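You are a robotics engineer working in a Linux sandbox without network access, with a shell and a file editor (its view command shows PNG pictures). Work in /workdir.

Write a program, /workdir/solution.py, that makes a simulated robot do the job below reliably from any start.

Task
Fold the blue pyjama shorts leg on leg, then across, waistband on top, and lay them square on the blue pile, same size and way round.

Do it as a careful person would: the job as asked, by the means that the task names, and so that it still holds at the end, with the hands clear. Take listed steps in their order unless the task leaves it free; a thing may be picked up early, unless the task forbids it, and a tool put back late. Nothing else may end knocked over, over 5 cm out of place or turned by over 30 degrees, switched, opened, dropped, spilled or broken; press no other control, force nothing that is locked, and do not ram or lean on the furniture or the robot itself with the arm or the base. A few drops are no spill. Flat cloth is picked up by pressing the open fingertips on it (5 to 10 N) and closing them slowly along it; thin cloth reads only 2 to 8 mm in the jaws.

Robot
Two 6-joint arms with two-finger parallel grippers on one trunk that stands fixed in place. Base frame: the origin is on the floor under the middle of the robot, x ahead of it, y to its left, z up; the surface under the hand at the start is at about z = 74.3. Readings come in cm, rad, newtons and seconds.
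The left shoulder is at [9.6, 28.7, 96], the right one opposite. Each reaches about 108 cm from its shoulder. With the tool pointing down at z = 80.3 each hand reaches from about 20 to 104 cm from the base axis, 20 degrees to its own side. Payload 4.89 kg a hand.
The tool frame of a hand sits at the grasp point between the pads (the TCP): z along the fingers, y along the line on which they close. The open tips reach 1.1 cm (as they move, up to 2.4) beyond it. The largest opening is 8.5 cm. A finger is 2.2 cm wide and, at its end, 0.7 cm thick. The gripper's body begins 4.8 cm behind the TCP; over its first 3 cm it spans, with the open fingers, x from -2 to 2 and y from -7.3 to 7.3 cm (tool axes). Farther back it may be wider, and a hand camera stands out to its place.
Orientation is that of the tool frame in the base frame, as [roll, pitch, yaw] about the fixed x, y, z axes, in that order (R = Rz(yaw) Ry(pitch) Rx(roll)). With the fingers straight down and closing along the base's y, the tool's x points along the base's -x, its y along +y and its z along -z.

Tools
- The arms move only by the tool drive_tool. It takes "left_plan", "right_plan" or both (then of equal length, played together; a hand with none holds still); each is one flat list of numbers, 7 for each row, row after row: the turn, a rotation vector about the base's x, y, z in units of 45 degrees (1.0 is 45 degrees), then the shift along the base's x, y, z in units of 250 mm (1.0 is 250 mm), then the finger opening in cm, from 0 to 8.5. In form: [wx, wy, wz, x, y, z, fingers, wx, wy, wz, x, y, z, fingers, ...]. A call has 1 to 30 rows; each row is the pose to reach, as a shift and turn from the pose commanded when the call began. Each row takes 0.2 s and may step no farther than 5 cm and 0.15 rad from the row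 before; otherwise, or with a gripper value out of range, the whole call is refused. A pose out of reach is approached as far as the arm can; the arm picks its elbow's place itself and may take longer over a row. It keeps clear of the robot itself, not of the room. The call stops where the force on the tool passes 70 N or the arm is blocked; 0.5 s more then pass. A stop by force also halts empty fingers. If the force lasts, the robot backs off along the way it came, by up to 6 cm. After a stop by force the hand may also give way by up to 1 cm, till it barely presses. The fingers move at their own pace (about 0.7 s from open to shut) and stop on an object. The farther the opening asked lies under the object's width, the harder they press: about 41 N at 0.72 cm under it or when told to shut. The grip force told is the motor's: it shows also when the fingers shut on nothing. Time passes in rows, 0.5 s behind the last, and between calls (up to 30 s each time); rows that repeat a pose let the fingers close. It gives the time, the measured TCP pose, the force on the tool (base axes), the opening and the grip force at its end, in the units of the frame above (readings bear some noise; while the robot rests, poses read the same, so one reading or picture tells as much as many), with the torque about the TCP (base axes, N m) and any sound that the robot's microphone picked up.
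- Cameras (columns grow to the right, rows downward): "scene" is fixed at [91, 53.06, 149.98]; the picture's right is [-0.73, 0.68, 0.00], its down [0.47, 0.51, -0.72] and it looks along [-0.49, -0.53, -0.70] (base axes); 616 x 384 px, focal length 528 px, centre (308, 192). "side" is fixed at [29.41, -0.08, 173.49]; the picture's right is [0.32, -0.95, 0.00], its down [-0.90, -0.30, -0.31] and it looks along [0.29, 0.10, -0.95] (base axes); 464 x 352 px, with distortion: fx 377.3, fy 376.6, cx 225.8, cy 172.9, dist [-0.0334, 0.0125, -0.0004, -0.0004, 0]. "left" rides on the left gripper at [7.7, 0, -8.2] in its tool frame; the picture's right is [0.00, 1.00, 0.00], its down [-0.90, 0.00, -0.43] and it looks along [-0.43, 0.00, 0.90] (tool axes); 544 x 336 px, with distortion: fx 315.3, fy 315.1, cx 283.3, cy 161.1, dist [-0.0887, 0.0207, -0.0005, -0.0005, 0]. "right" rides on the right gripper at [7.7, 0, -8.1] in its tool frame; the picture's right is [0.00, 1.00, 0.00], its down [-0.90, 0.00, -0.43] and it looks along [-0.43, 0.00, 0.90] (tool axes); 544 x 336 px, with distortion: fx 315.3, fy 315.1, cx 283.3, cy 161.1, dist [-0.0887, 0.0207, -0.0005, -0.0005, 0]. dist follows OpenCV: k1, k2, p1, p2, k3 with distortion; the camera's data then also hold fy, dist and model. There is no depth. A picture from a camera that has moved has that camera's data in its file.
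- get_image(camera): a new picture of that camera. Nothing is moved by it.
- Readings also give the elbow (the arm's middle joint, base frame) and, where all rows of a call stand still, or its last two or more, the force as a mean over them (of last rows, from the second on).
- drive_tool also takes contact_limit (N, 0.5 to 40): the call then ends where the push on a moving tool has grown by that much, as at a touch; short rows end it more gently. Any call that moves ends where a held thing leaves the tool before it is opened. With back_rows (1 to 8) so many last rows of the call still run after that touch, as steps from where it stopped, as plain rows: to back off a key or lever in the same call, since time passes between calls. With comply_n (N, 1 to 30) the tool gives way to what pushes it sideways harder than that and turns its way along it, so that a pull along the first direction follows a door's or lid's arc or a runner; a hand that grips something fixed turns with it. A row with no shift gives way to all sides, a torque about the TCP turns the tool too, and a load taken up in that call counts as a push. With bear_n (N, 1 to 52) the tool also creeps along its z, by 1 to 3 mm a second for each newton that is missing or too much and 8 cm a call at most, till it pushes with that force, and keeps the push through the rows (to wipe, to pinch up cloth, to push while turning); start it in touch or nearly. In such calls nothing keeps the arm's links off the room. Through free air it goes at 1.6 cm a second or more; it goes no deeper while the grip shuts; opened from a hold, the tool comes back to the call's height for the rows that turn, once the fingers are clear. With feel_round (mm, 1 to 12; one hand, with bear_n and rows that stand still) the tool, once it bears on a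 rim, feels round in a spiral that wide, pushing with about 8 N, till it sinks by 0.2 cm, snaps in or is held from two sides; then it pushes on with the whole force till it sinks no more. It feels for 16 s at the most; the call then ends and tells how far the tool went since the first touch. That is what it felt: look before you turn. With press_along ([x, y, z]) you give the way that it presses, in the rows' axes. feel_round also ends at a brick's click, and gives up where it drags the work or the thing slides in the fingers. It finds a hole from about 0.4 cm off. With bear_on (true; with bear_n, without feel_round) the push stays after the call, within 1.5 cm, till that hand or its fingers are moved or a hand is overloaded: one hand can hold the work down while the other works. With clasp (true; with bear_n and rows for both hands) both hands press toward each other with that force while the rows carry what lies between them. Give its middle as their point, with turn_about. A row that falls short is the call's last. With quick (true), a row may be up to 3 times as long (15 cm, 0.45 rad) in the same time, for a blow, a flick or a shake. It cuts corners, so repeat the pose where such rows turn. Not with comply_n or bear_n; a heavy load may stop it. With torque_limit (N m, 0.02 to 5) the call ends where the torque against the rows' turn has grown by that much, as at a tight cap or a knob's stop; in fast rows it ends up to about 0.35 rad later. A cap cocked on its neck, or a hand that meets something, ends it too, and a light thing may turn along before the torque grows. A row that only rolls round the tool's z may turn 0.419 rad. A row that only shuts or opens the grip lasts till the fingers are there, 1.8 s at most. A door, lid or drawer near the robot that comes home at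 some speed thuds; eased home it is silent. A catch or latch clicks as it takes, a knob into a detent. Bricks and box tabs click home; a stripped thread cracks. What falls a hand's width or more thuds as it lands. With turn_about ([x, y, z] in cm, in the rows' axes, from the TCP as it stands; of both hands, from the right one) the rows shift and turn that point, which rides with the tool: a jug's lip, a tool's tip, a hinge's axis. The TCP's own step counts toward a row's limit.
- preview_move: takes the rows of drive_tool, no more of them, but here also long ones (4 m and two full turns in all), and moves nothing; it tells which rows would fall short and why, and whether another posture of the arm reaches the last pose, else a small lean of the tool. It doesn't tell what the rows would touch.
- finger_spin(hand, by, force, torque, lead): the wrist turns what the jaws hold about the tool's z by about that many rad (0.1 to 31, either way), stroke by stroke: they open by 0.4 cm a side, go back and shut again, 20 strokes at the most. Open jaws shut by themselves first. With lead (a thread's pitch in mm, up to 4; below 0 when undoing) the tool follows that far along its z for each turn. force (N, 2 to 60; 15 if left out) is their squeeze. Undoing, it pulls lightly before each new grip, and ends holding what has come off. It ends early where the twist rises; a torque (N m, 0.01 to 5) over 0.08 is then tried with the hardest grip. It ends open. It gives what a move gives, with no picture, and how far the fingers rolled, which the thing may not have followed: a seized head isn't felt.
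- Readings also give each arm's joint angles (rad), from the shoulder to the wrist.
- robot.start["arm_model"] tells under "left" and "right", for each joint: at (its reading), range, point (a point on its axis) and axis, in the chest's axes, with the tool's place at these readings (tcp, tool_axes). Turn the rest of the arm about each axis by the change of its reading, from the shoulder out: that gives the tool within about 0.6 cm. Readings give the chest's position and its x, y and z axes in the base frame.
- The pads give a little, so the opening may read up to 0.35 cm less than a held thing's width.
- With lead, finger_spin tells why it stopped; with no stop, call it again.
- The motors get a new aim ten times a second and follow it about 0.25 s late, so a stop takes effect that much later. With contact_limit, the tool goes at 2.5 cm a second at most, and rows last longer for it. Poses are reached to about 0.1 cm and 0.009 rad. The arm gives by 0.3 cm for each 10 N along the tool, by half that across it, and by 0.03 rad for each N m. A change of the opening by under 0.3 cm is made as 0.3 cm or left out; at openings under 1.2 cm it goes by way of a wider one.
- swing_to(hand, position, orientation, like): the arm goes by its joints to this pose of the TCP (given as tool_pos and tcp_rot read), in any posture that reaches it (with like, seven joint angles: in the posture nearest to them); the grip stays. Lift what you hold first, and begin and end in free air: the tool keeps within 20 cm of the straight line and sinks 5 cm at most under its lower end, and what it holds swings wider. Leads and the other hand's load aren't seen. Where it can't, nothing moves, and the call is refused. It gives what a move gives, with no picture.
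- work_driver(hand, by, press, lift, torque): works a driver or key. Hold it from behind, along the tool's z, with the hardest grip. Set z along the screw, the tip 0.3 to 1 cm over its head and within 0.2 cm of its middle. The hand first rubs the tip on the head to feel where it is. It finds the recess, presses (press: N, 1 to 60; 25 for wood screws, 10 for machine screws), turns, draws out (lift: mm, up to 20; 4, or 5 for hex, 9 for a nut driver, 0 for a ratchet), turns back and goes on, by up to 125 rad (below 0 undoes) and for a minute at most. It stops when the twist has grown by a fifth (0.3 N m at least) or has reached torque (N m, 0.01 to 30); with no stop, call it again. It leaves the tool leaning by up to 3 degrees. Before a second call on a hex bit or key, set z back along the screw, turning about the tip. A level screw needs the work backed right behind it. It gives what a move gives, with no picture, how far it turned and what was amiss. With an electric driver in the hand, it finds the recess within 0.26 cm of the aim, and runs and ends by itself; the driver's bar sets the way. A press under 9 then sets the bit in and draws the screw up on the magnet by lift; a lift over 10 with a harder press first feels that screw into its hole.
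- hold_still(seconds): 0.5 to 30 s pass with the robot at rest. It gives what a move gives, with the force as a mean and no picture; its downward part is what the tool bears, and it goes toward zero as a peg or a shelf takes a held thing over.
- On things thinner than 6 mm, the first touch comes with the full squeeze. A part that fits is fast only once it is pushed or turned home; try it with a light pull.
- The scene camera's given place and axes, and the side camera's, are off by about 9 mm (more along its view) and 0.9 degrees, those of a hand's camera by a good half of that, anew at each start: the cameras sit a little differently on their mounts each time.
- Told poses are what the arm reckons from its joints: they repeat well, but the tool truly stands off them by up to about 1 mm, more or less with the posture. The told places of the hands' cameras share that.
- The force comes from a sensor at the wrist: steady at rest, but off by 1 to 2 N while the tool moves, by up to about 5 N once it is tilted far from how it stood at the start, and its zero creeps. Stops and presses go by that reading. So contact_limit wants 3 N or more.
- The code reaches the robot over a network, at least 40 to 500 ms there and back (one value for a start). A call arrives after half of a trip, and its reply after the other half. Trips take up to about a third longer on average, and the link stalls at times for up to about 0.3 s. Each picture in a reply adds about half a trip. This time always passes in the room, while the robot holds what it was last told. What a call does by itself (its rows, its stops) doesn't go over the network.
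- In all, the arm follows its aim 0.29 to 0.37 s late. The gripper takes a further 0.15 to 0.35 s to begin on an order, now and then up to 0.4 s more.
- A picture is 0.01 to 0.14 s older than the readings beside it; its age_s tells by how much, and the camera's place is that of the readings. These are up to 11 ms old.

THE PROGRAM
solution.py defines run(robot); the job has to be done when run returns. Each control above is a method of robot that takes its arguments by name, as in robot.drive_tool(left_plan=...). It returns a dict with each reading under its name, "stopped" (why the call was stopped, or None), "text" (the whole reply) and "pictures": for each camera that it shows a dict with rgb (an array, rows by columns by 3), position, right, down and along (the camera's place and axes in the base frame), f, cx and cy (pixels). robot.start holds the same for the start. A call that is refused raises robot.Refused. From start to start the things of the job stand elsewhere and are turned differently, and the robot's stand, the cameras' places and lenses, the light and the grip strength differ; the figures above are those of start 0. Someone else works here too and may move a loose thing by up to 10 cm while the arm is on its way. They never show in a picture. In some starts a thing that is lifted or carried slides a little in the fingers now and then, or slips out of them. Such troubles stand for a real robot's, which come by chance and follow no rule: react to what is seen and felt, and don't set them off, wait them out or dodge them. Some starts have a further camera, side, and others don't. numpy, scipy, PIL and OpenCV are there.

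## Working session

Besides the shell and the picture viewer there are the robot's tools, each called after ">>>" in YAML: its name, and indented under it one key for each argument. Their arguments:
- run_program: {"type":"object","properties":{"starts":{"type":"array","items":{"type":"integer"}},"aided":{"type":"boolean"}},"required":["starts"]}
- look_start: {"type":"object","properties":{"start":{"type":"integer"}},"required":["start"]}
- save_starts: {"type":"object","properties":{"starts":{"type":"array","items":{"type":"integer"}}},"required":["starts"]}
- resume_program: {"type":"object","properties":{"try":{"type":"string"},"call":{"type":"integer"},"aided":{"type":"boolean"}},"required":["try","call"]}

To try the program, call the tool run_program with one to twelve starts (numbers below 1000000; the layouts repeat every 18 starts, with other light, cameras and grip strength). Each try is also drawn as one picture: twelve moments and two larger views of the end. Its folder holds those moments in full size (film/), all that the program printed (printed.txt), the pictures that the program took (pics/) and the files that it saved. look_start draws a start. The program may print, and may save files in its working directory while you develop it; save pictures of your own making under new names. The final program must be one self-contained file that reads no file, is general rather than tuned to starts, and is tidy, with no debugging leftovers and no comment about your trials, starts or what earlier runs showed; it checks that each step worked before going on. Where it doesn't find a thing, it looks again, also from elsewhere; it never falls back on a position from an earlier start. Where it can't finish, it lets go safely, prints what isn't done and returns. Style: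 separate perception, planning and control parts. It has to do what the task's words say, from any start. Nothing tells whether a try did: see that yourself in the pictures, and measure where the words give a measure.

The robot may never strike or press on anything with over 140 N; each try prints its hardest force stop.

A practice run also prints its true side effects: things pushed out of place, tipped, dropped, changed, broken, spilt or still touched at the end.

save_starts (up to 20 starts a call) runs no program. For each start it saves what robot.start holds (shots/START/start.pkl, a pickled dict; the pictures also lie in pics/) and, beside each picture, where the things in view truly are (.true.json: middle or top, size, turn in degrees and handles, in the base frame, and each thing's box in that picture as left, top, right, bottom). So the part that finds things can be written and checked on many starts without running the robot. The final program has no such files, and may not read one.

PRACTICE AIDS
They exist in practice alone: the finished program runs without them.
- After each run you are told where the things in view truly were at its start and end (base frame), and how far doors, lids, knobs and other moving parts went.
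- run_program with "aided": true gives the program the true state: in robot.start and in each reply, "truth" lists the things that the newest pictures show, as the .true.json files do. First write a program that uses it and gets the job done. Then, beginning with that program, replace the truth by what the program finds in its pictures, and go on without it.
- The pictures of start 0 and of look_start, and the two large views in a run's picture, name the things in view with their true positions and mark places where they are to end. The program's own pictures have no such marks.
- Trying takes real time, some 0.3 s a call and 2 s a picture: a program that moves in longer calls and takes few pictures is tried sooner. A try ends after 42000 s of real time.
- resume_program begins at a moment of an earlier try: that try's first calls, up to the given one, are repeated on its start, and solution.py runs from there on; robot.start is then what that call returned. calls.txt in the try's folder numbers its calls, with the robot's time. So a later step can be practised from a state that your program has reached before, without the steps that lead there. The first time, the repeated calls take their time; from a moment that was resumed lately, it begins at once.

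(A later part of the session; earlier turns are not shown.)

View /workdir/dev/scene0.jpg

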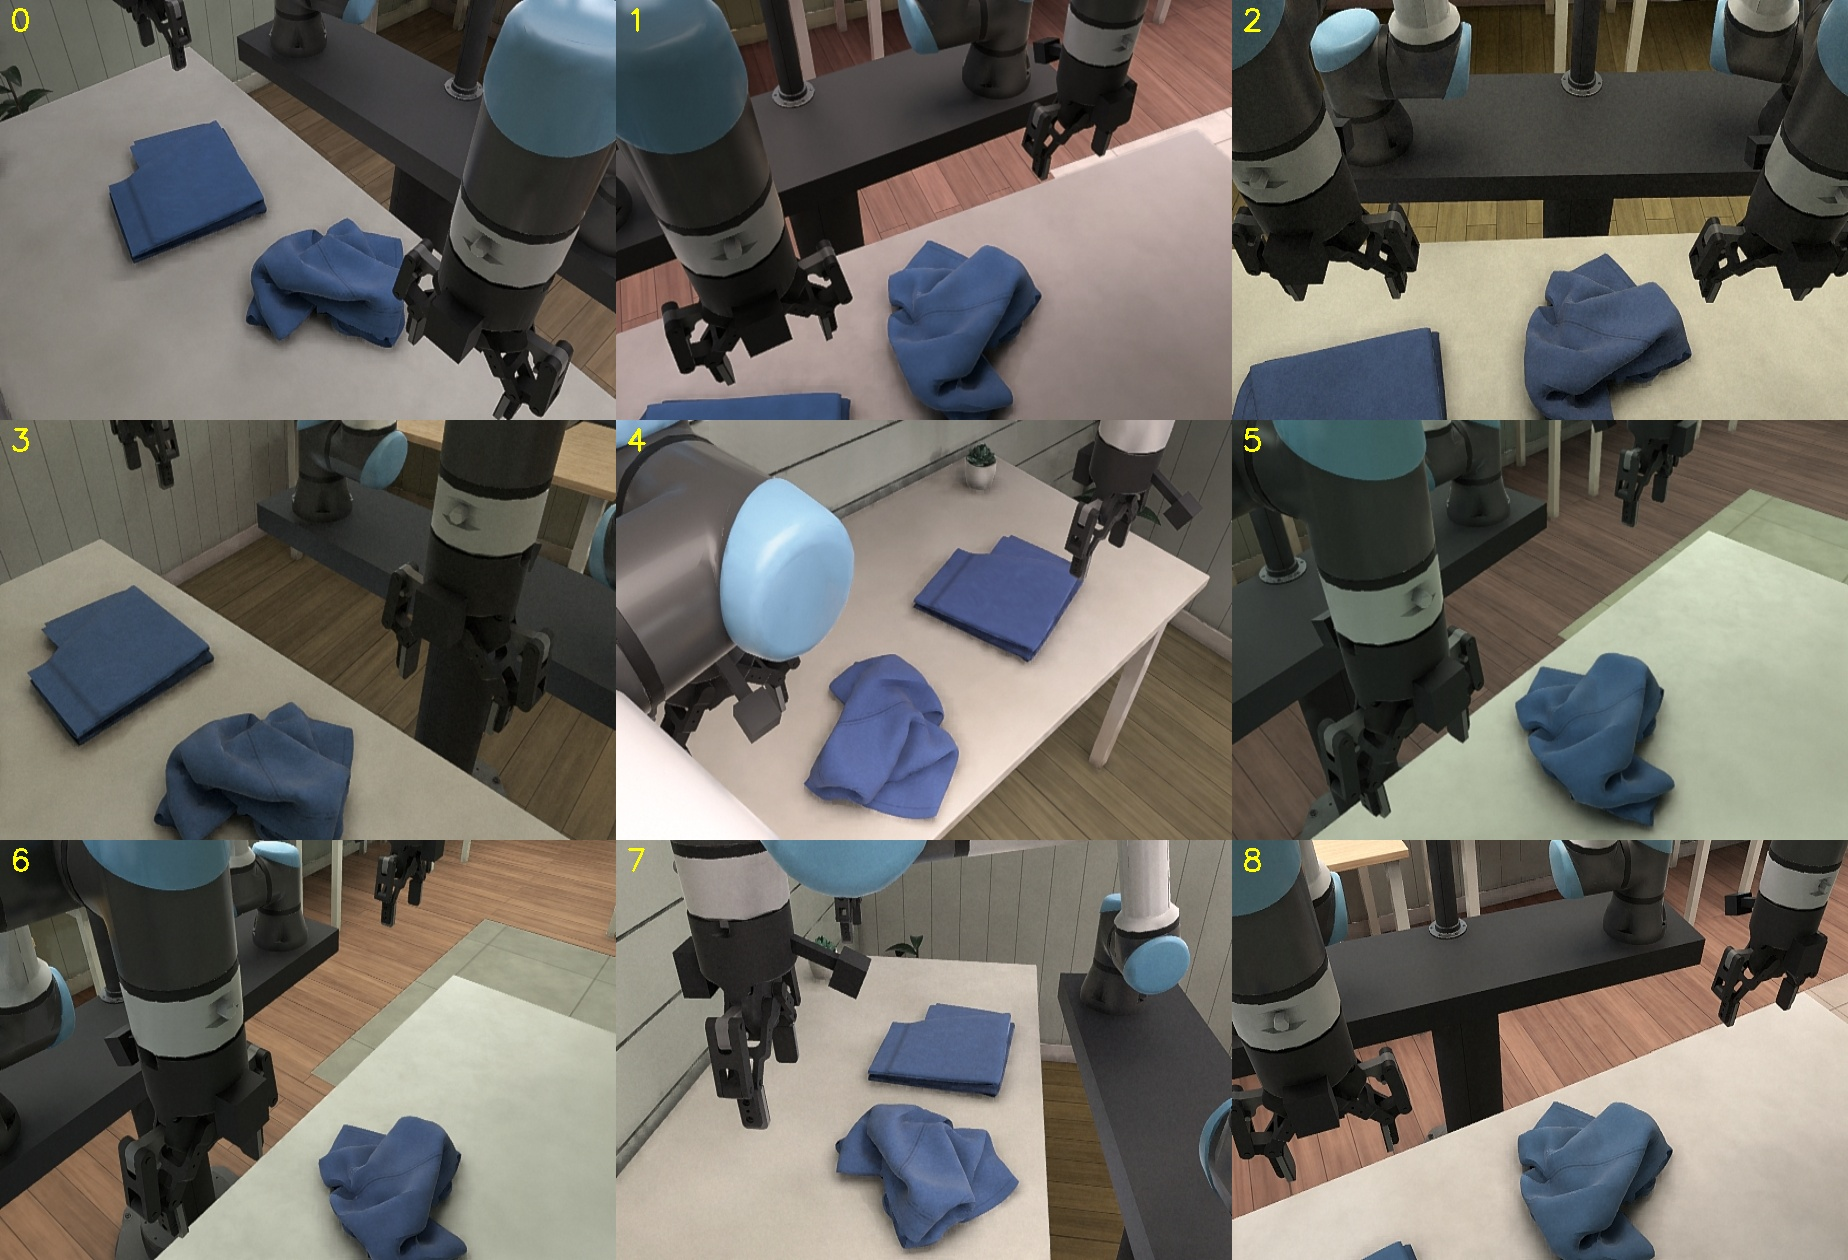

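View /workdir/dev/scene1.jpg

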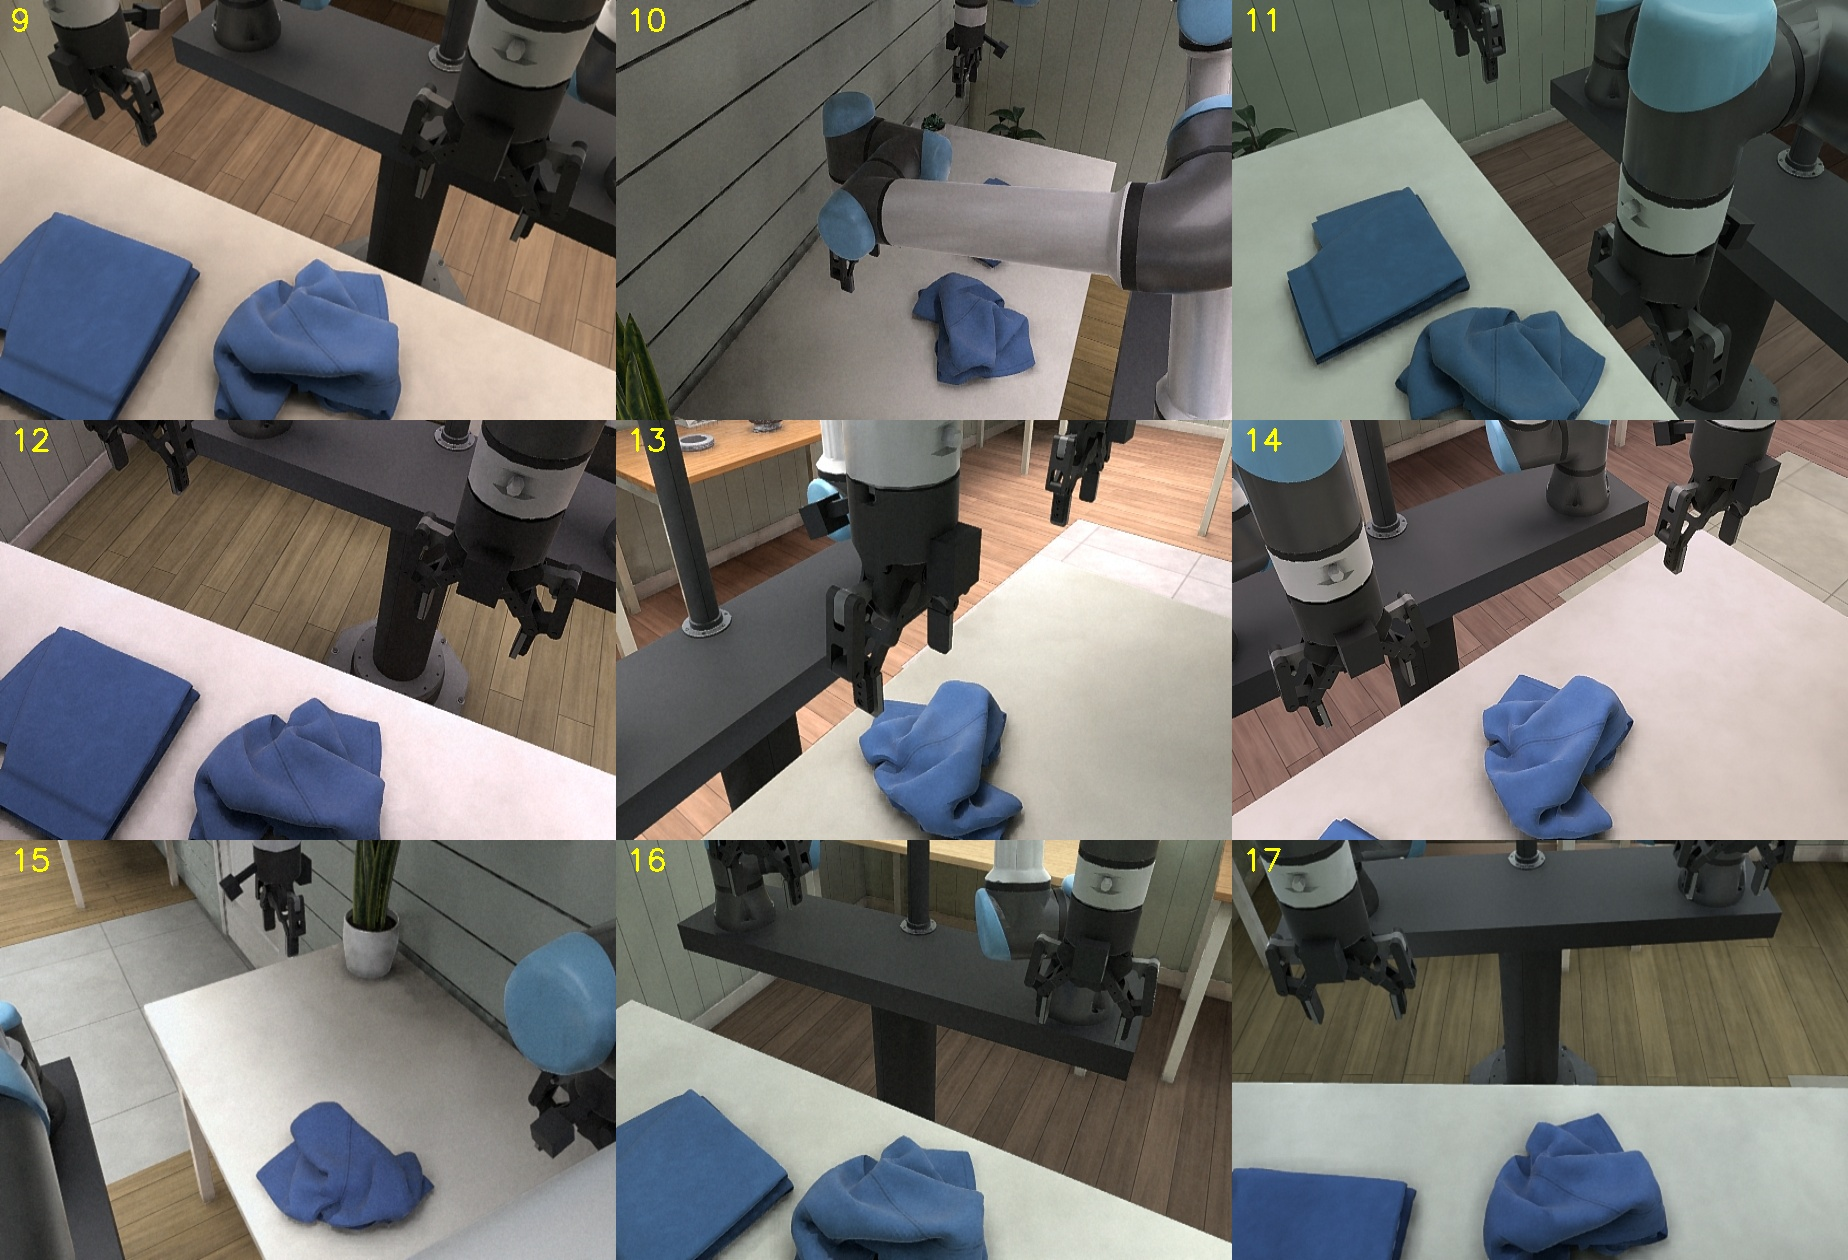

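View /workdir/dev/side0.jpg

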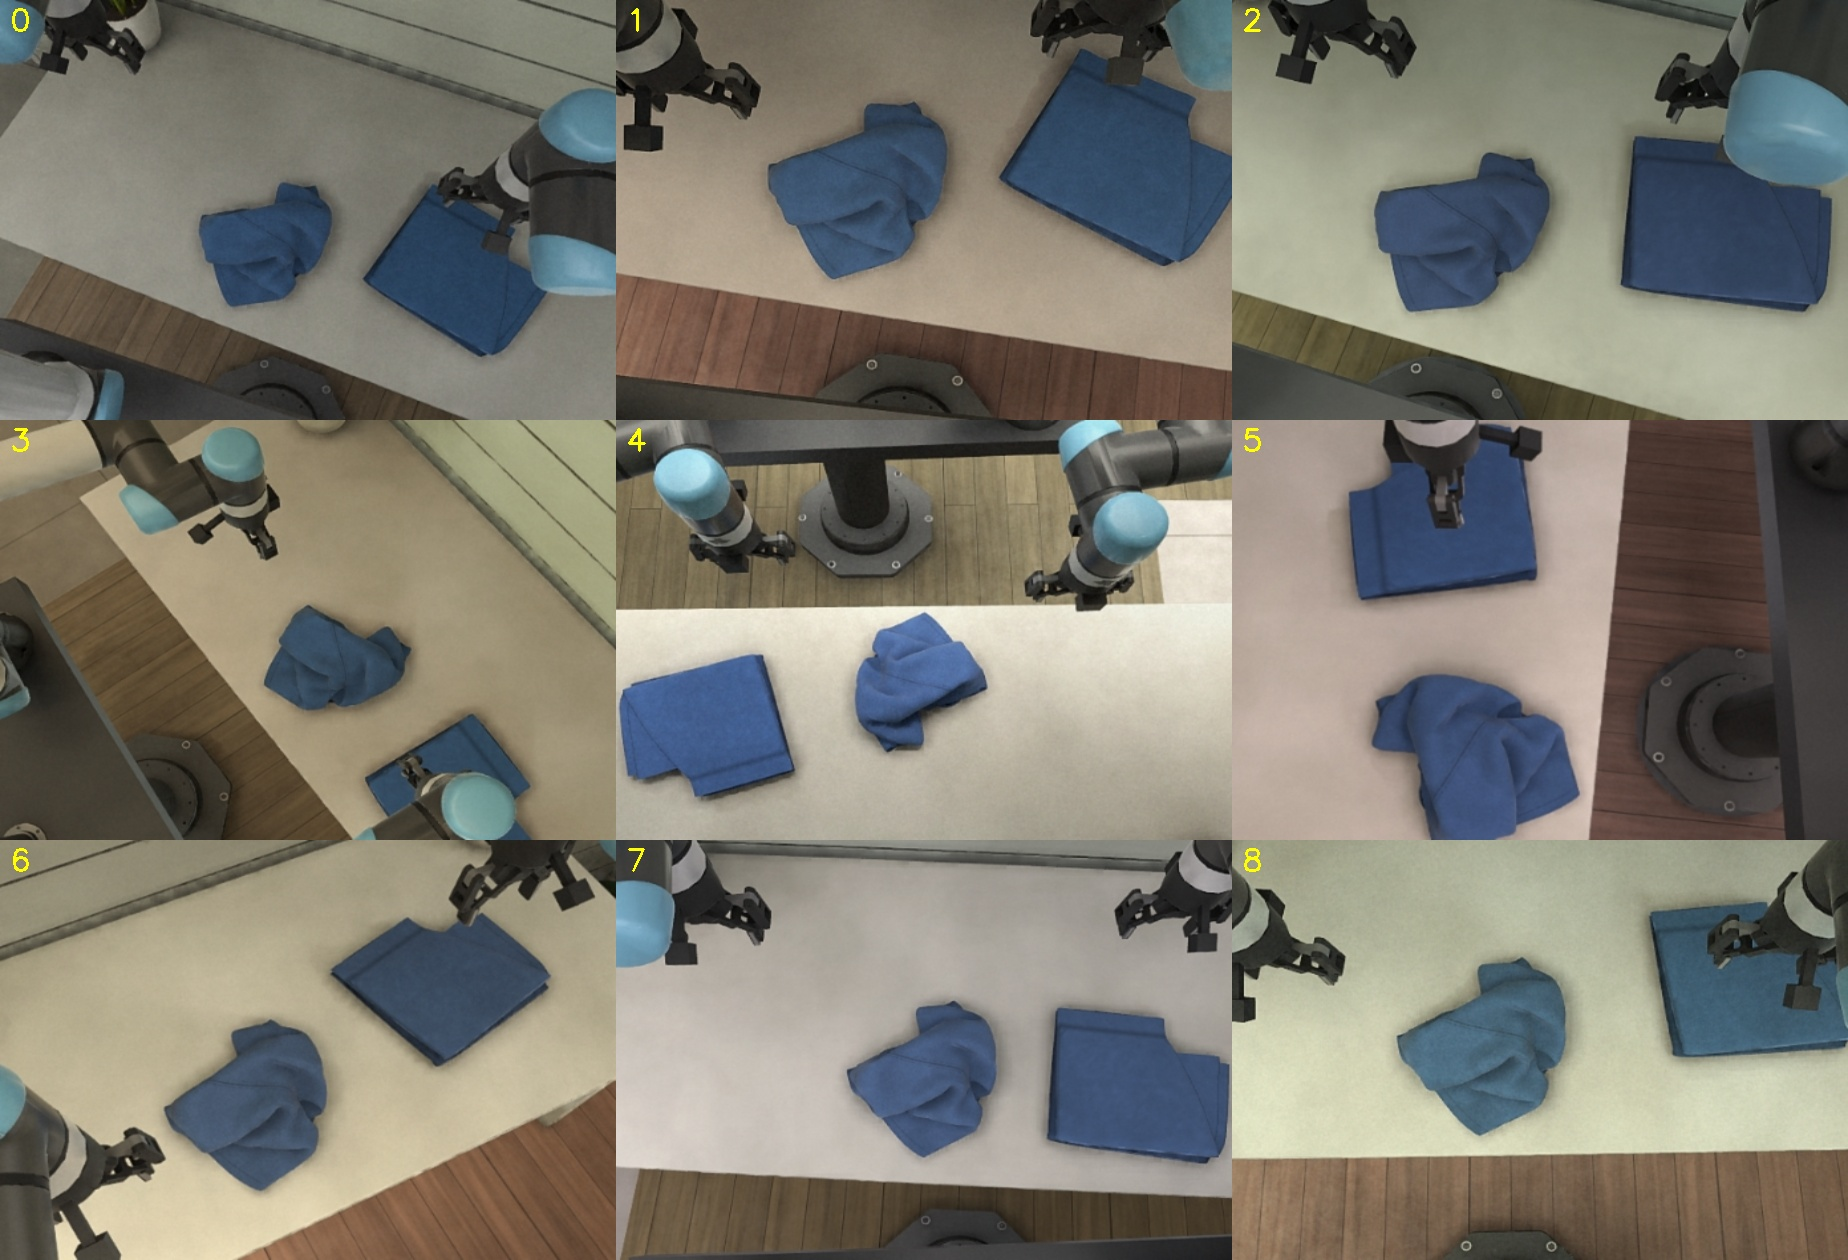

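View /workdir/dev/side1.jpg

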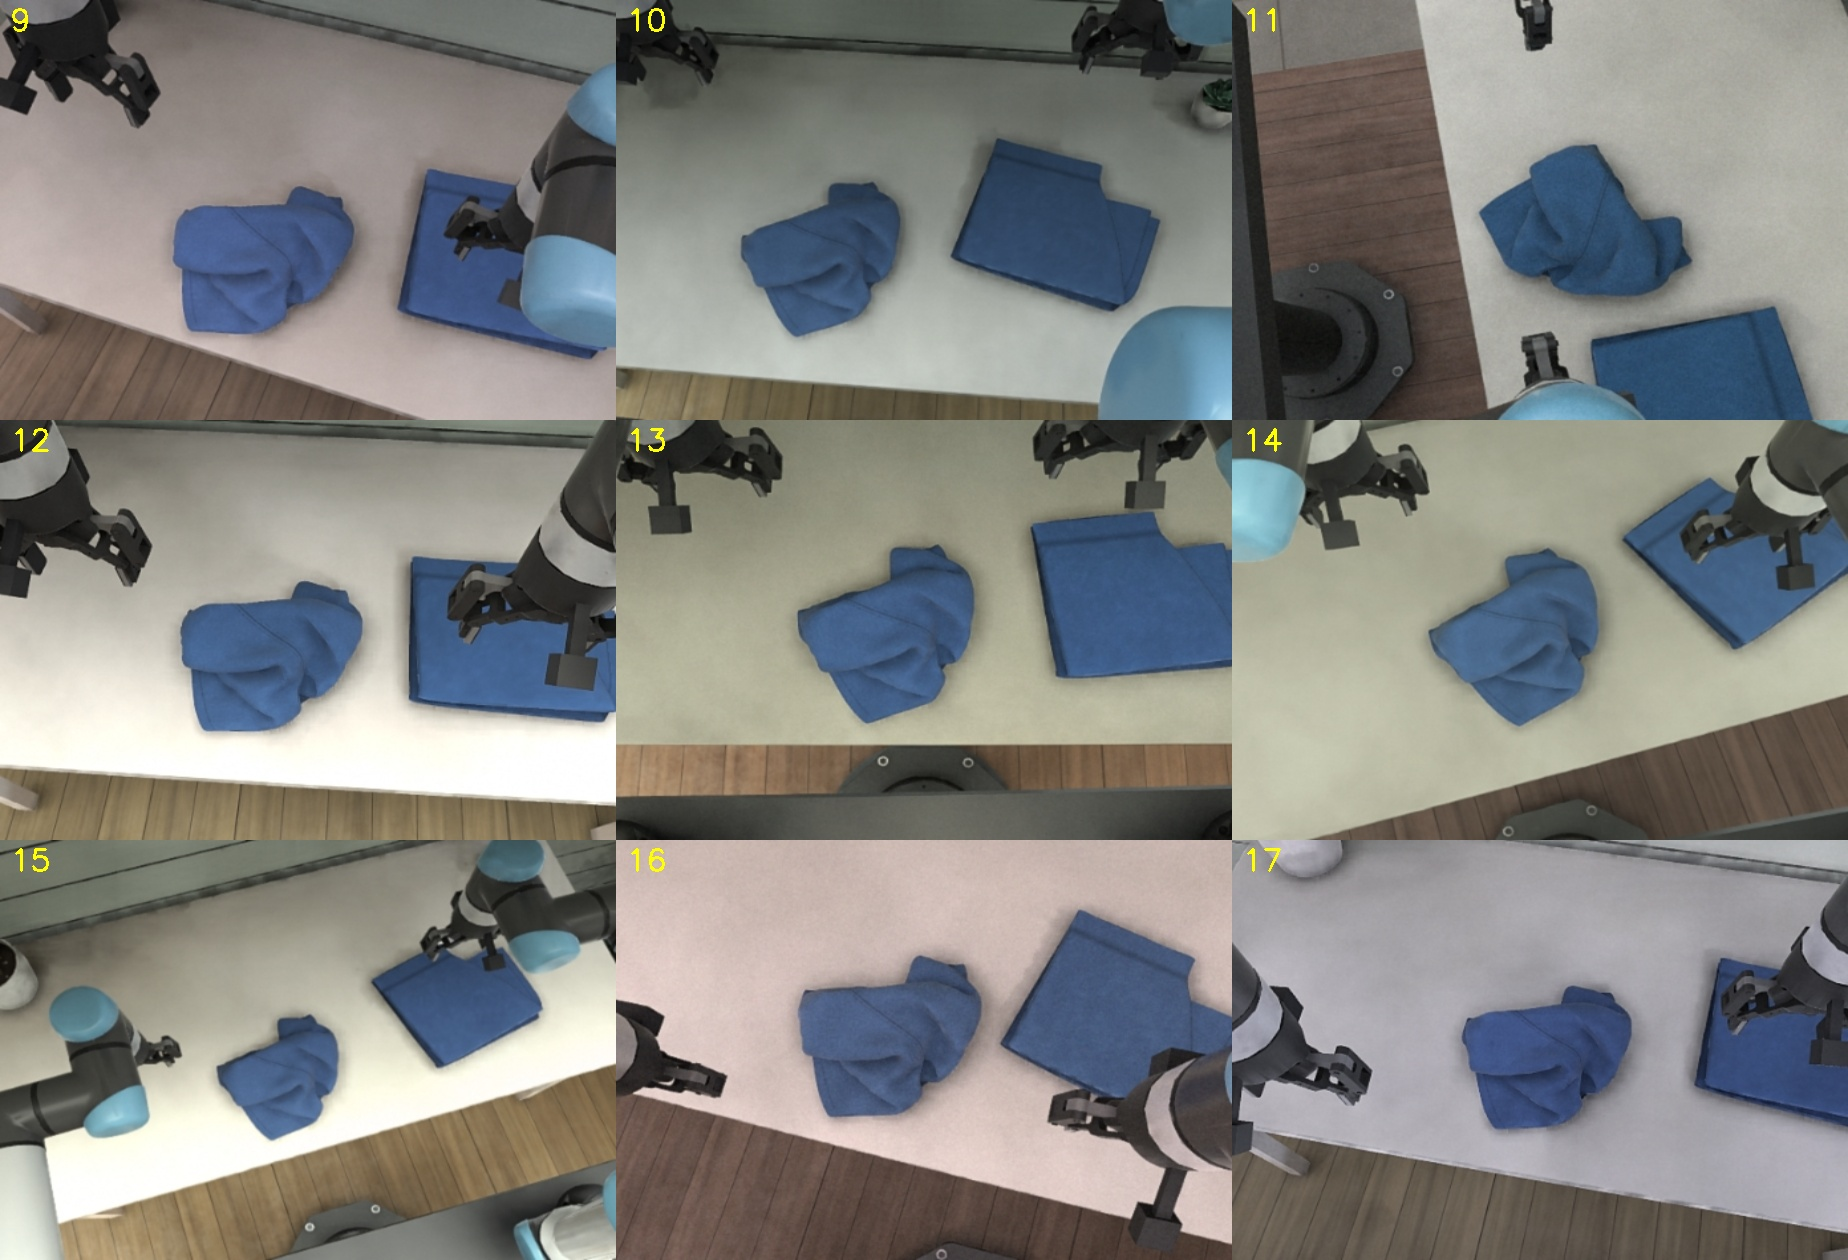

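```bash
cd /workdir && cat > dev/truths.py <<'E'
import json,glob
for i in range(20):
    th={}
    for f in glob.glob(f'shots/{i}/pics/*.true.json'):
        for t in json.load(open(f))['things']:
            t.pop('box',None); th[(t['name'],tuple(t['centre']))]=t
    print(i)
    for k,t in sorted(th.items()):
        if 'lies_open' in t: print('  ',t['name'],t['centre'],'open',t['lies_open'],'top',t['top_z'])
        else: print('  ',t['name'],t['centre'],t.get('size'),t.get('yaw'),t.get('foot_top_z'))
E
python3 dev/truths.py
```

```text
0
   blue pyjama shorts [48.9, 14.0, 76.9] open 0.21 top 82.3
   folded pyjama shorts [53.5, -25.0, 75.1] [31.7, 27.8, 1.6] -107.0 [74.0, 76.1]
   folded pyjama shorts [54.9, -26.2, 76.7] [31.7, 27.8, 1.6] -105.0 [75.9, 77.5]
   snake plant [91.6, 62.7, 99.3] [16.8, 16.8, 50.0] -82.0 [74.3, 124.3]
1
   blue pyjama shorts [50.6, 8.8, 77.1] open 0.21 top 82.4
   folded pyjama shorts [58.8, -29.5, 75.2] [31.7, 27.8, 1.6] -115.0 [74.2, 76.3]
   folded pyjama shorts [59.5, -31.2, 76.9] [31.7, 27.8, 1.6] -112.0 [76.1, 77.7]
2
   blue pyjama shorts [44.9, -0.8, 75.9] open 0.21 top 81.3
   folded pyjama shorts [57.0, -39.7, 74.1] [31.7, 27.8, 1.6] -80.0 [73.0, 75.2]
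   folded pyjama shorts [58.6, -39.9, 75.7] [31.7, 27.8, 1.6] -78.0 [74.9, 76.6]
3
   blue pyjama shorts [63.8, 2.7, 76.5] open 0.21 top 81.9
   folded pyjama shorts [65.3, -39.2, 74.6] [31.7, 27.8, 1.6] -91.0 [73.6, 75.7]
   folded pyjama shorts [67.3, -39.3, 76.3] [31.7, 27.8, 1.6] -88.0 [75.5, 77.1]
4
   blue pyjama shorts [72.8, 13.1, 76.6] open 0.21 top 82.0
   folded pyjama shorts [81.9, -30.1, 76.4] [31.7, 27.8, 1.6] -74.0 [75.6, 77.2]
5
   blue pyjama shorts [60.3, 9.8, 76.0] open 0.21 top 81.4
   folded pyjama shorts [65.3, -33.0, 74.1] [31.7, 27.8, 1.6] -82.0 [73.1, 75.2]
   folded pyjama shorts [67.3, -33.5, 75.8] [31.7, 27.8, 1.6] -79.0 [75.0, 76.6]
6
   blue pyjama shorts [67.6, -5.0, 75.7] open 0.21 top 81.0
   folded pyjama shorts [72.6, -47.0, 73.8] [31.7, 27.8, 1.6] -80.0 [72.7, 74.9]
   folded pyjama shorts [74.6, -47.4, 75.5] [31.7, 27.8, 1.6] -77.0 [74.7, 76.3]
7
   blue pyjama shorts [48.3, 8.0, 77.1] open 0.21 top 82.5
   folded pyjama shorts [43.2, -29.2, 75.2] [31.7, 27.8, 1.6] -101.0 [74.2, 76.3]
   folded pyjama shorts [45.2, -29.6, 76.9] [31.7, 27.8, 1.6] -98.0 [76.1, 77.7]
8
   blue pyjama shorts [60.2, 6.2, 76.7] open 0.21 top 82.1
   folded pyjama shorts [74.4, -36.0, 74.9] [31.7, 27.8, 1.6] -80.0 [73.8, 75.9]
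   folded pyjama shorts [76.3, -35.8, 76.5] [31.7, 27.8, 1.6] -78.0 [75.7, 77.3]
9
   blue pyjama shorts [56.2, 5.1, 75.7] open 0.21 top 81.1
   folded pyjama shorts [69.3, -30.8, 73.8] [31.7, 27.8, 1.6] -81.0 [72.8, 74.9]
   folded pyjama shorts [71.1, -30.6, 75.5] [31.7, 27.8, 1.6] -79.0 [74.7, 76.3]
10
   blue pyjama shorts [48.5, 7.2, 76.1] open 0.21 top 81.5
   folded pyjama shorts [57.5, -30.9, 74.2] [31.7, 27.8, 1.6] -105.0 [73.2, 75.3]
   folded pyjama shorts [58.7, -32.2, 75.9] [31.7, 27.8, 1.6] -102.0 [75.1, 76.7]
11
   blue pyjama shorts [63.8, 4.4, 76.3] open 0.21 top 81.6
   folded pyjama shorts [71.6, -30.2, 74.4] [31.7, 27.8, 1.6] -91.0 [73.3, 75.5]
   folded pyjama shorts [73.5, -29.9, 76.1] [31.7, 27.8, 1.6] -89.0 [75.3, 76.9]
12
   blue pyjama shorts [72.2, 4.9, 76.2] open 0.21 top 81.6
   folded pyjama shorts [79.2, -31.8, 74.4] [31.7, 27.8, 1.6] -87.0 [73.3, 75.4]
   folded pyjama shorts [81.1, -31.4, 76.0] [31.7, 27.8, 1.6] -84.0 [75.2, 76.8]
13
   blue pyjama shorts [43.0, 5.4, 75.8] open 0.21 top 81.1
   folded pyjama shorts [47.2, -33.7, 73.9] [31.7, 27.8, 1.6] -86.0 [72.9, 75.0]
   folded pyjama shorts [49.0, -33.8, 75.6] [31.7, 27.8, 1.6] -83.0 [74.8, 76.4]
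14
   blue pyjama shorts [53.2, 1.9, 76.6] open 0.21 top 82.0
   folded pyjama shorts [61.0, -37.2, 74.8] [31.7, 27.8, 1.6] -63.0 [73.7, 75.8]
   folded pyjama shorts [63.7, -37.6, 76.4] [31.7, 27.8, 1.6] -60.0 [75.6, 77.2]
15
   blue pyjama shorts [56.0, 6.6, 76.9] open 0.21 top 82.3
   folded pyjama shorts [62.6, -37.9, 75.1] [31.7, 27.8, 1.6] -76.0 [74.0, 76.1]
   folded pyjama shorts [64.6, -38.2, 76.7] [31.7, 27.8, 1.6] -74.0 [75.9, 77.5]
16
   blue pyjama shorts [60.5, 29.6, 76.2] open 0.21 top 81.5
   folded pyjama shorts [69.5, -4.8, 74.3] [31.7, 27.8, 1.6] -106.0 [73.3, 75.4]
   folded pyjama shorts [70.8, -6.0, 76.0] [31.7, 27.8, 1.6] -104.0 [75.2, 76.8]
17
   blue pyjama shorts [74.1, 1.3, 76.8] open 0.21 top 82.1
   folded pyjama shorts [78.2, -39.8, 74.9] [31.7, 27.8, 1.6] -101.0 [73.8, 76.0]
   folded pyjama shorts [80.2, -40.3, 76.6] [31.7, 27.8, 1.6] -98.0 [75.8, 77.4]
18
   blue pyjama shorts [48.9, 14.0, 76.9] open 0.21 top 82.3
   folded pyjama shorts [53.5, -25.0, 75.1] [31.7, 27.8, 1.6] -107.0 [74.0, 76.1]
   folded pyjama shorts [54.9, -26.2, 76.7] [31.7, 27.8, 1.6] -105.0 [75.9, 77.5]
   snake plant [91.6, 62.7, 99.3] [16.8, 16.8, 50.0] -82.0 [74.3, 124.3]
19
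   blue pyjama shorts [50.6, 8.8, 77.1] open 0.21 top 82.4
   folded pyjama shorts [58.8, -29.5, 75.2] [31.7, 27.8, 1.6] -115.0 [74.2, 76.3]
   folded pyjama shorts [59.5, -31.2, 76.9] [31.7, 27.8, 1.6] -112.0 [76.1, 77.7]
```

```bash
cd /workdir && cat > dev/base.py <<'E'
import numpy as np, cv2, pickle, time, json
from scipy.spatial.transform import Rotation as Rot

HANDS = ("left", "right")
DOWN = np.diag([-1.0, 1.0, -1.0])

def Rz(a): return Rot.from_rotvec([0, 0, np.radians(a)]).as_matrix()
def Ry(a): return Rot.from_rotvec([0, np.radians(a), 0]).as_matrix()
def Rx(a): return Rot.from_rotvec([np.radians(a), 0, 0]).as_matrix()

class Arms:
    def __init__(s, robot):
        s.robot = robot; s.last = robot.start; s.n = 0
        s.pos = {h: np.array(s.last[h + "_tool_pos"], float) for h in HANDS}
        s.rot = {h: Rot.from_euler("xyz", s.last[h + "_tcp_rot"]).as_matrix() for h in HANDS}
        s.grip = {h: (float(np.clip(s.last[h + "_opening"], 0, 8.5)) if s.last[h+"_gripper_force"] < 5 else 0.0) for h in HANDS}
        s.t0 = time.time()
    def save(s, tag, r=None):
        r = r or s.last
        pickle.dump(r, open(f"r{s.n:03d}_{tag}.pkl", "wb")); s.n += 1
    def report(s, tag=""):
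        r = s.last
        print(f"[{tag}] t={r['t']} real={time.time()-s.t0:.0f} stop={r['stopped']} pics={list(r.get('pictures',{}))}")
        for h in HANDS:
            print("   ", h, r[h+"_tool_pos"], "F", r[h+"_contact_force"], "open", r[h+"_opening"], r[h+"_gripper_force"])
    def truth(s, r):
        for t in r.get("truth", []) if isinstance(r.get("truth", []), list) else r["truth"]["things"]:
            if "lies_open" in t: print("    truth", {k: v for k, v in t.items() if k not in ("box", "name")})
    def look(s, cam, tag=""):
        r = s.robot.get_image(camera=cam); s.save(cam + "_" + tag, r); s.truth(r); return r
    def play(s, rows, **kw):
        n = len(next(iter(rows.values())))
        for a in range(0, n, 30):
            plans = {}
            for h, rr in rows.items():
                p = []
                for pos, rot, g in rr[a:a + 30]:
                    w = Rot.from_matrix(rot @ s.rot[h].T).as_rotvec() / (np.pi / 4)
                    p += [*w, *((pos - s.pos[h]) / 25), g]
                plans[h + "_plan"] = [float(v) for v in p]
            s.last = s.robot.drive_tool(**plans, **kw)
            for h, rr in rows.items():
                s.pos[h], s.rot[h], s.grip[h] = rr[a:a + 30][-1]
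            if s.last["stopped"] or "bear_n" in kw:
                for h in rows: s.pos[h] = np.array(s.last[h + "_tool_pos"], float)
            if s.last["stopped"]: break
        return s.last
    def move(s, step=4.5, turn=0.14, n=None, hold=0, kw={}, **goals):
        G = {}; N = 1
        for h, (p, R, g) in goals.items():
            p = s.pos[h] if p is None else np.array(p, float)
            R = s.rot[h] if R is None else R
            g = s.grip[h] if g is None else g
            w = Rot.from_matrix(R @ s.rot[h].T).as_rotvec()
            N = max(N, int(np.ceil(np.linalg.norm(p - s.pos[h]) / step)), int(np.ceil(np.linalg.norm(w) / turn)))
            G[h] = (p, w, g)
        N = max(N, n or 1)
        rows = {h: [(s.pos[h] + (p - s.pos[h]) * u, Rot.from_rotvec(w * u).as_matrix() @ s.rot[h], s.grip[h] + (g - s.grip[h]) * u)
                    for u in list(np.arange(1, N + 1) / N) + [1.0] * hold] for h, (p, w, g) in G.items()}
        return s.play(rows, **kw)
E
cat > dev/e1.py <<'E'

def run(robot):
    a = Arms(robot)
    print(robot.start.get("truth"))
    V = Ry(25.6) @ DOWN
    a.move(left=([49, 20, 108], V, None), right=([58, -26, 108], V, None)); a.report("over")
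    print(a.last["text"]); print(list(a.last.keys()))
    a.save("over")
    a.look("left"); a.look("right"); a.report()
    a.move(left=([55, 40, 125], V, None), right=([55, -15, 92], Rz(-90) @ Ry(-10) @ DOWN, None)); a.report("over")
    a.look("left"); a.look("right")
    a.move(left=([55, 50, 80], DOWN, None), right=([55, -20, 125], V, None)); a.report("low")
    a.look("right")
    a.move(left=([55, 50, 73], DOWN, None), step=0.4, kw=dict(contact_limit=4)); a.report("touch"); print(a.last["text"])
    a.move(left=(None, None, 0), n=12, kw=dict(bear_n=7)); a.report("bear"); print(a.last["text"])
    a.move(left=(a.pos["left"] + [0, 0, 10], None, None)); a.report("up"); print(a.pos)
E
cat dev/base.py dev/e1.py > solution.py
```

```text
(no output)
```

>>> run_program:
  starts: [0]
  aided: true

```text
start 0: the program ran to its end; ended at 16 s after 11 calls; force stops 0; side effects: none; picture: runs/002_start0/film.png
truly, at the start (base frame, cm): blue pyjama shorts middle [48.9, 14.0, 76.9], its own corners (two of the hem, then the upper outer ends) [[50.7, 21.9, 74.4], [53.6, 4.5, 74.4], [48.3, 15.0, 76.4], [51.1, 16.3, 77.1]], the middle of its top edge [52.1, 21.6, 76.7], 21% lying open; folded pyjama shorts middle [54.9, -26.2, 76.7], turned -105.0 degrees; folded pyjama shorts middle [53.5, -25.0, 75.1], turned -107.0 degrees; snake plant middle [91.6, 62.7, 99.3], turned -82.0 degrees
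truly, at the end (base frame, cm): blue pyjama shorts middle [48.9, 14.0, 76.9], its own corners (two of the hem, then the upper outer ends) [[50.7, 21.9, 74.4], [53.6, 4.5, 74.4], [48.3, 15.0, 76.4], [51.1, 16.3, 77.1]], the middle of its top edge [52.1, 21.6, 76.7], 21% lying open; snake plant middle [91.6, 62.7, 99.3], turned -82.0 degrees
0] open 8.51 0.0
    right [54.97, -19.98, 124.93] F [-0.8, -0.5, 0.1] open 8.51 0.0
t: 12.2
left_tool_pos: [55.01, 50.01, 75.41]
left_tcp_rot: [-3.142, -0.004, 3.138]
left_contact_force: [1.3, -0.7, 1.0]
left_wrist_torque: [0.08, 0.2, 0.02]
left_opening: 8.51
left_gripper_force: 0.0
left_joint angles: [-0.435, 0.464, 0.0, 2.175, 2.635, 1.573, -0.438]
left_elbow: [23.61, 49.4, 133.99]
right_tool_pos: [54.97, -19.98, 124.93]
right_tcp_rot: [-3.141, -0.448, 3.138]
right_contact_force: [-0.8, -0.5, 0.1]
right_wrist_torque: [0.05, -0.1, -0.08]
right_opening: 8.51
right_gripper_force: 0.0
right_joint angles: [0.141, 0.417, 0.0, 0.728, 0.702, 1.508, 0.131]
right_elbow: [23.0, -38.88, 134.92]
left joints allow a turn about the tool's z of: [2.618, -3.491]
chest position: [-0.0, 0.01, 96.0]
chest axes: [[1.0, 0.0, 0.0], [0.0, 1.0, 0.0], [0.0, 0.0, 1.0]]
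stopped in row 14 (left hand): the force on the tool changed by as much as was asked; the commanded pose now lies on the row's line, as far along as the tool got
[bear] t=15.1 real=12 stop=stopped in row 6 (left hand): the held thing left the tool; the commanded pose is now the measured one pics=[]
    left [55.0, 50.05, 76.57] F [1.1, 0.0, 1.0] open 4.07 0.1
    right [54.96, -19.98, 124.94] F [-0.7, -0.6, -0.2] open 8.51 0.2
t: 15.1
left_tool_pos: [55.0, 50.05, 76.57]
left_tcp_rot: [-3.141, 0.002, 3.14]
left_contact_force: [1.1, 0.0, 1.0]
left_mean force: [0.29, -1.09, 13.2]
left_wrist_torque: [0.08, 0.13, 0.0]
left_opening: 4.07
left_gripper_force: 0.1
left_joint angles: [-0.436, 0.435, 0.0, 2.175, 2.613, 1.569, -0.438]
left_elbow: [22.49, 48.9, 134.49]
right_tool_pos: [54.96, -19.98, 124.94]
right_tcp_rot: [-3.141, -0.448, 3.138]
right_contact_force: [-0.7, -0.6, -0.2]
right_mean force: [-0.7, -0.54, -0.07]
right_wrist_torque: [0.04, -0.08, -0.07]
right_opening: 8.51
right_gripper_force: 0.2
right_joint angles: [0.141, 0.417, 0.0, 0.728, 0.702, 1.508, 0.131]
right_elbow: [23.0, -38.88, 134.92]
left joints allow a turn about the tool's z of: [2.618, -3.491]
chest position: [-0.0, 0.01, 96.0]
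chest axes: [[1.0, 0.0, 0.0001], [0.0, 1.0, 0.0001], [-0.0001, -0.0001, 1.0]]
stopped in row 6 (left hand): the held thing left the tool; the commanded pose is now the measured one
[up] t=16.4 real=13 stop=None pics=[]
    left [55.0, 50.06, 86.55] F [-0.2, -0.3, -1.0] open 0.0 25.7
    right [54.97, -19.97, 124.93] F [-0.7, -0.8, -0.2] open 8.51 0.0
{'left': array([55.  , 50.05, 86.57]), 'right': array([ 55., -20., 125.])}
```

```bash
cd /workdir; ls -R runs/002_start0 | head -70; cat runs/002_start0/calls.txt; head -c 3500 runs/002_start0/printed.txt
```

```text
runs/002_start0:
calls.txt
film
film.png
pics
printed.txt
r000_over.pkl
r001_left_.pkl
r002_right_.pkl
r003_left_.pkl
r004_right_.pkl
r005_right_.pkl
solution.py

runs/002_start0/film:
00_0s.png
01_0s.png
02_5s.png
03_5s.png
04_5s.png
05_5s.png
06_12s.png
07_12s.png
08_12s.png
09_12s.png
10_16s.png
11_16s.png

runs/002_start0/pics:
000_left.json
000_left.png
000_right.json
000_right.png
000_scene.json
000_scene.png
000_side.json
000_side.png
002_left.json
002_left.png
003_right.json
003_right.png
006_left.json
006_left.png
007_right.json
007_right.png
009_right.json
009_right.png
1 2.1 s drive_tool
2 2.2 s get_image
3 2.3 s get_image
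4 5.4 s drive_tool
5 5.5 s get_image
6 5.6 s get_image
7 8.7 s drive_tool
8 8.8 s get_image
9 12.2 s drive_tool
10 15.1 s drive_tool
11 16.4 s drive_tool
[{'name': 'blue pyjama shorts', 'centre': [48.9, 14.0, 76.9], 'corners': [[49.8, 2.4, 77.5], [64.5, 8.7, 74.8], [50.1, 28.5, 75.3], [32.7, 15.7, 75.4]], 'top_z': 82.3, 'own_corners': [[50.7, 21.9, 74.4], [53.6, 4.5, 74.4], [48.3, 15.0, 76.4], [51.1, 16.3, 77.1]], 'lies_open': 0.21, 'neck': [52.1, 21.6, 76.7]}, {'name': 'folded pyjama shorts', 'centre': [54.9, -26.2, 76.7], 'size': [31.7, 27.8, 1.6], 'yaw': -105.0, 'tilt': 0, 'foot_top_z': [75.9, 77.5]}, {'name': 'folded pyjama shorts', 'centre': [53.5, -25.0, 75.1], 'size': [31.7, 27.8, 1.6], 'yaw': -107.0, 'tilt': 0, 'foot_top_z': [74.0, 76.1]}, {'name': 'snake plant', 'centre': [91.6, 62.7, 99.3], 'size': [16.8, 16.8, 50.0], 'yaw': -82.0, 'tilt': 0, 'foot_top_z': [74.3, 124.3]}]
[over] t=2.1 real=1 stop=None pics=[]
    left [48.95, 20.03, 108.06] F [0.1, 0.9, 1.0] open 8.51 0.1
    right [57.93, -26.0, 108.03] F [-0.2, -0.5, 0.0] open 8.51 0.0
t: 2.1
left_tool_pos: [48.95, 20.03, 108.06]
left_tcp_rot: [3.138, -0.445, 3.14]
left_contact_force: [0.1, 0.9, 1.0]
left_wrist_torque: [-0.09, -0.08, 0.09]
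left_opening: 8.51
left_gripper_force: 0.1
left_joint angles: [0.159, 0.192, 0.0, 1.47, 1.22, 1.508, 0.141]
left_elbow: [13.93, 39.99, 137.71]
right_tool_pos: [57.93, -26.0, 108.03]
right_tcp_rot: [3.14, -0.447, -3.139]
right_contact_force: [-0.2, -0.5, 0.0]
right_wrist_torque: [0.05, -0.01, -0.07]
right_opening: 8.51
right_gripper_force: 0.0
right_joint angles: [0.042, 0.356, 0.0, 1.257, 1.166, 1.552, 0.035]
right_elbow: [20.8, -40.7, 135.8]
left joints allow a turn about the tool's z of: [3.142, -2.793]
right joints allow a turn about the tool's z of: [2.967, -2.967]
chest position: [-0.0, -0.0, 96.0]
chest axes: [[1.0, 0.0, -0.0001], [0.0, 1.0, 0.0001], [0.0001, -0.0001, 1.0]]
['stopped', 'text', 't', 'left_tool_pos', 'left_tcp_rot', 'left_contact_force', 'left_wrist_torque', 'left_opening', 'left_gripper_force', 'left_joint angles', 'left_elbow', 'right_tool_pos', 'right_tcp_rot', 'right_contact_force', 'right_wrist_torque', 'right_opening', 'right_gripper_force', 'right_joint angles', 'right_elbow', "left joints allow a turn about the tool's z of", "right joints allow a turn about the tool's z of", 'chest position', 'chest axes', 'truth', 'pictures']
    truth {'centre': [48.9, 14.0, 76.9], 'corners': [[49.8, 2.4, 77.5], [64.5, 8.7, 74.8], [50.1, 28.5, 75.3], [32.7, 15.7, 75.4]], 'top_z': 82.3, 'own_corners': [[50.7, 21.9, 74.4], [53.6, 4.5, 74.4], [48.3, 15.0, 76.4], [51.1, 16.3, 77.1]], 'lies_open': 0.21, 'neck': [52.1, 21.6, 76.7]}
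    truth {'centre': [48.9, 14.0, 76.9], 'corners': [[49.8, 2.4, 77.5], [64.5, 8.7, 74.8], [50.1, 28.5, 75.3], [32.7, 15.7, 75.4]], 'top_z': 82.3, 'own_corners': [[50.7, 21.9, 74.4], [53.6, 4.5, 74.4], [48.3, 15.0, 76.4], [51.1, 16.3, 77.1]], 'lies_open': 0.21, 'neck': [52.1, 21.6, 76.7]}
[] t=2.1 real=2 stop=None pics=[]
    left [48.95, 20.03, 108.06] F [0.1, 0.9, 1.0] open 8.51 0.1
    right [57.93, -26.0, 108.03] F [-0.2, -0.5, 0.0] open 8.51 0.0
[over] t=5.4 real=4 stop=None pics=[]
    left [54.89, 40.05, 125.05] F [-0.2, -0.8, 0.4] open 8.51 0.1
    right [54.97, -14.95, 92.0] F [-0.6, -0.3, 0.5] open 8.51 0.1
    truth {'centre': [48.9, 14.0, 76.9], 'corners': [[49.8, 2.4, 77.5], [64.5, 8.7, 74.8], [50.1, 28.5, 75.3], [32.7, 15.7, 75.4]], 'top_z': 82.3, 'own_corners': [[50.7, 21.9, 74.4], [53.6, 4.5, 74.4], [48.3, 15.0, 76.4], [51.1, 16.3, 77.1]], 'lies_open': 0.21, 'neck': [52.1, 21.6, 76.7]}
    truth {'centre': [48.9, 14.0, 76.9], 'corners': [[
```

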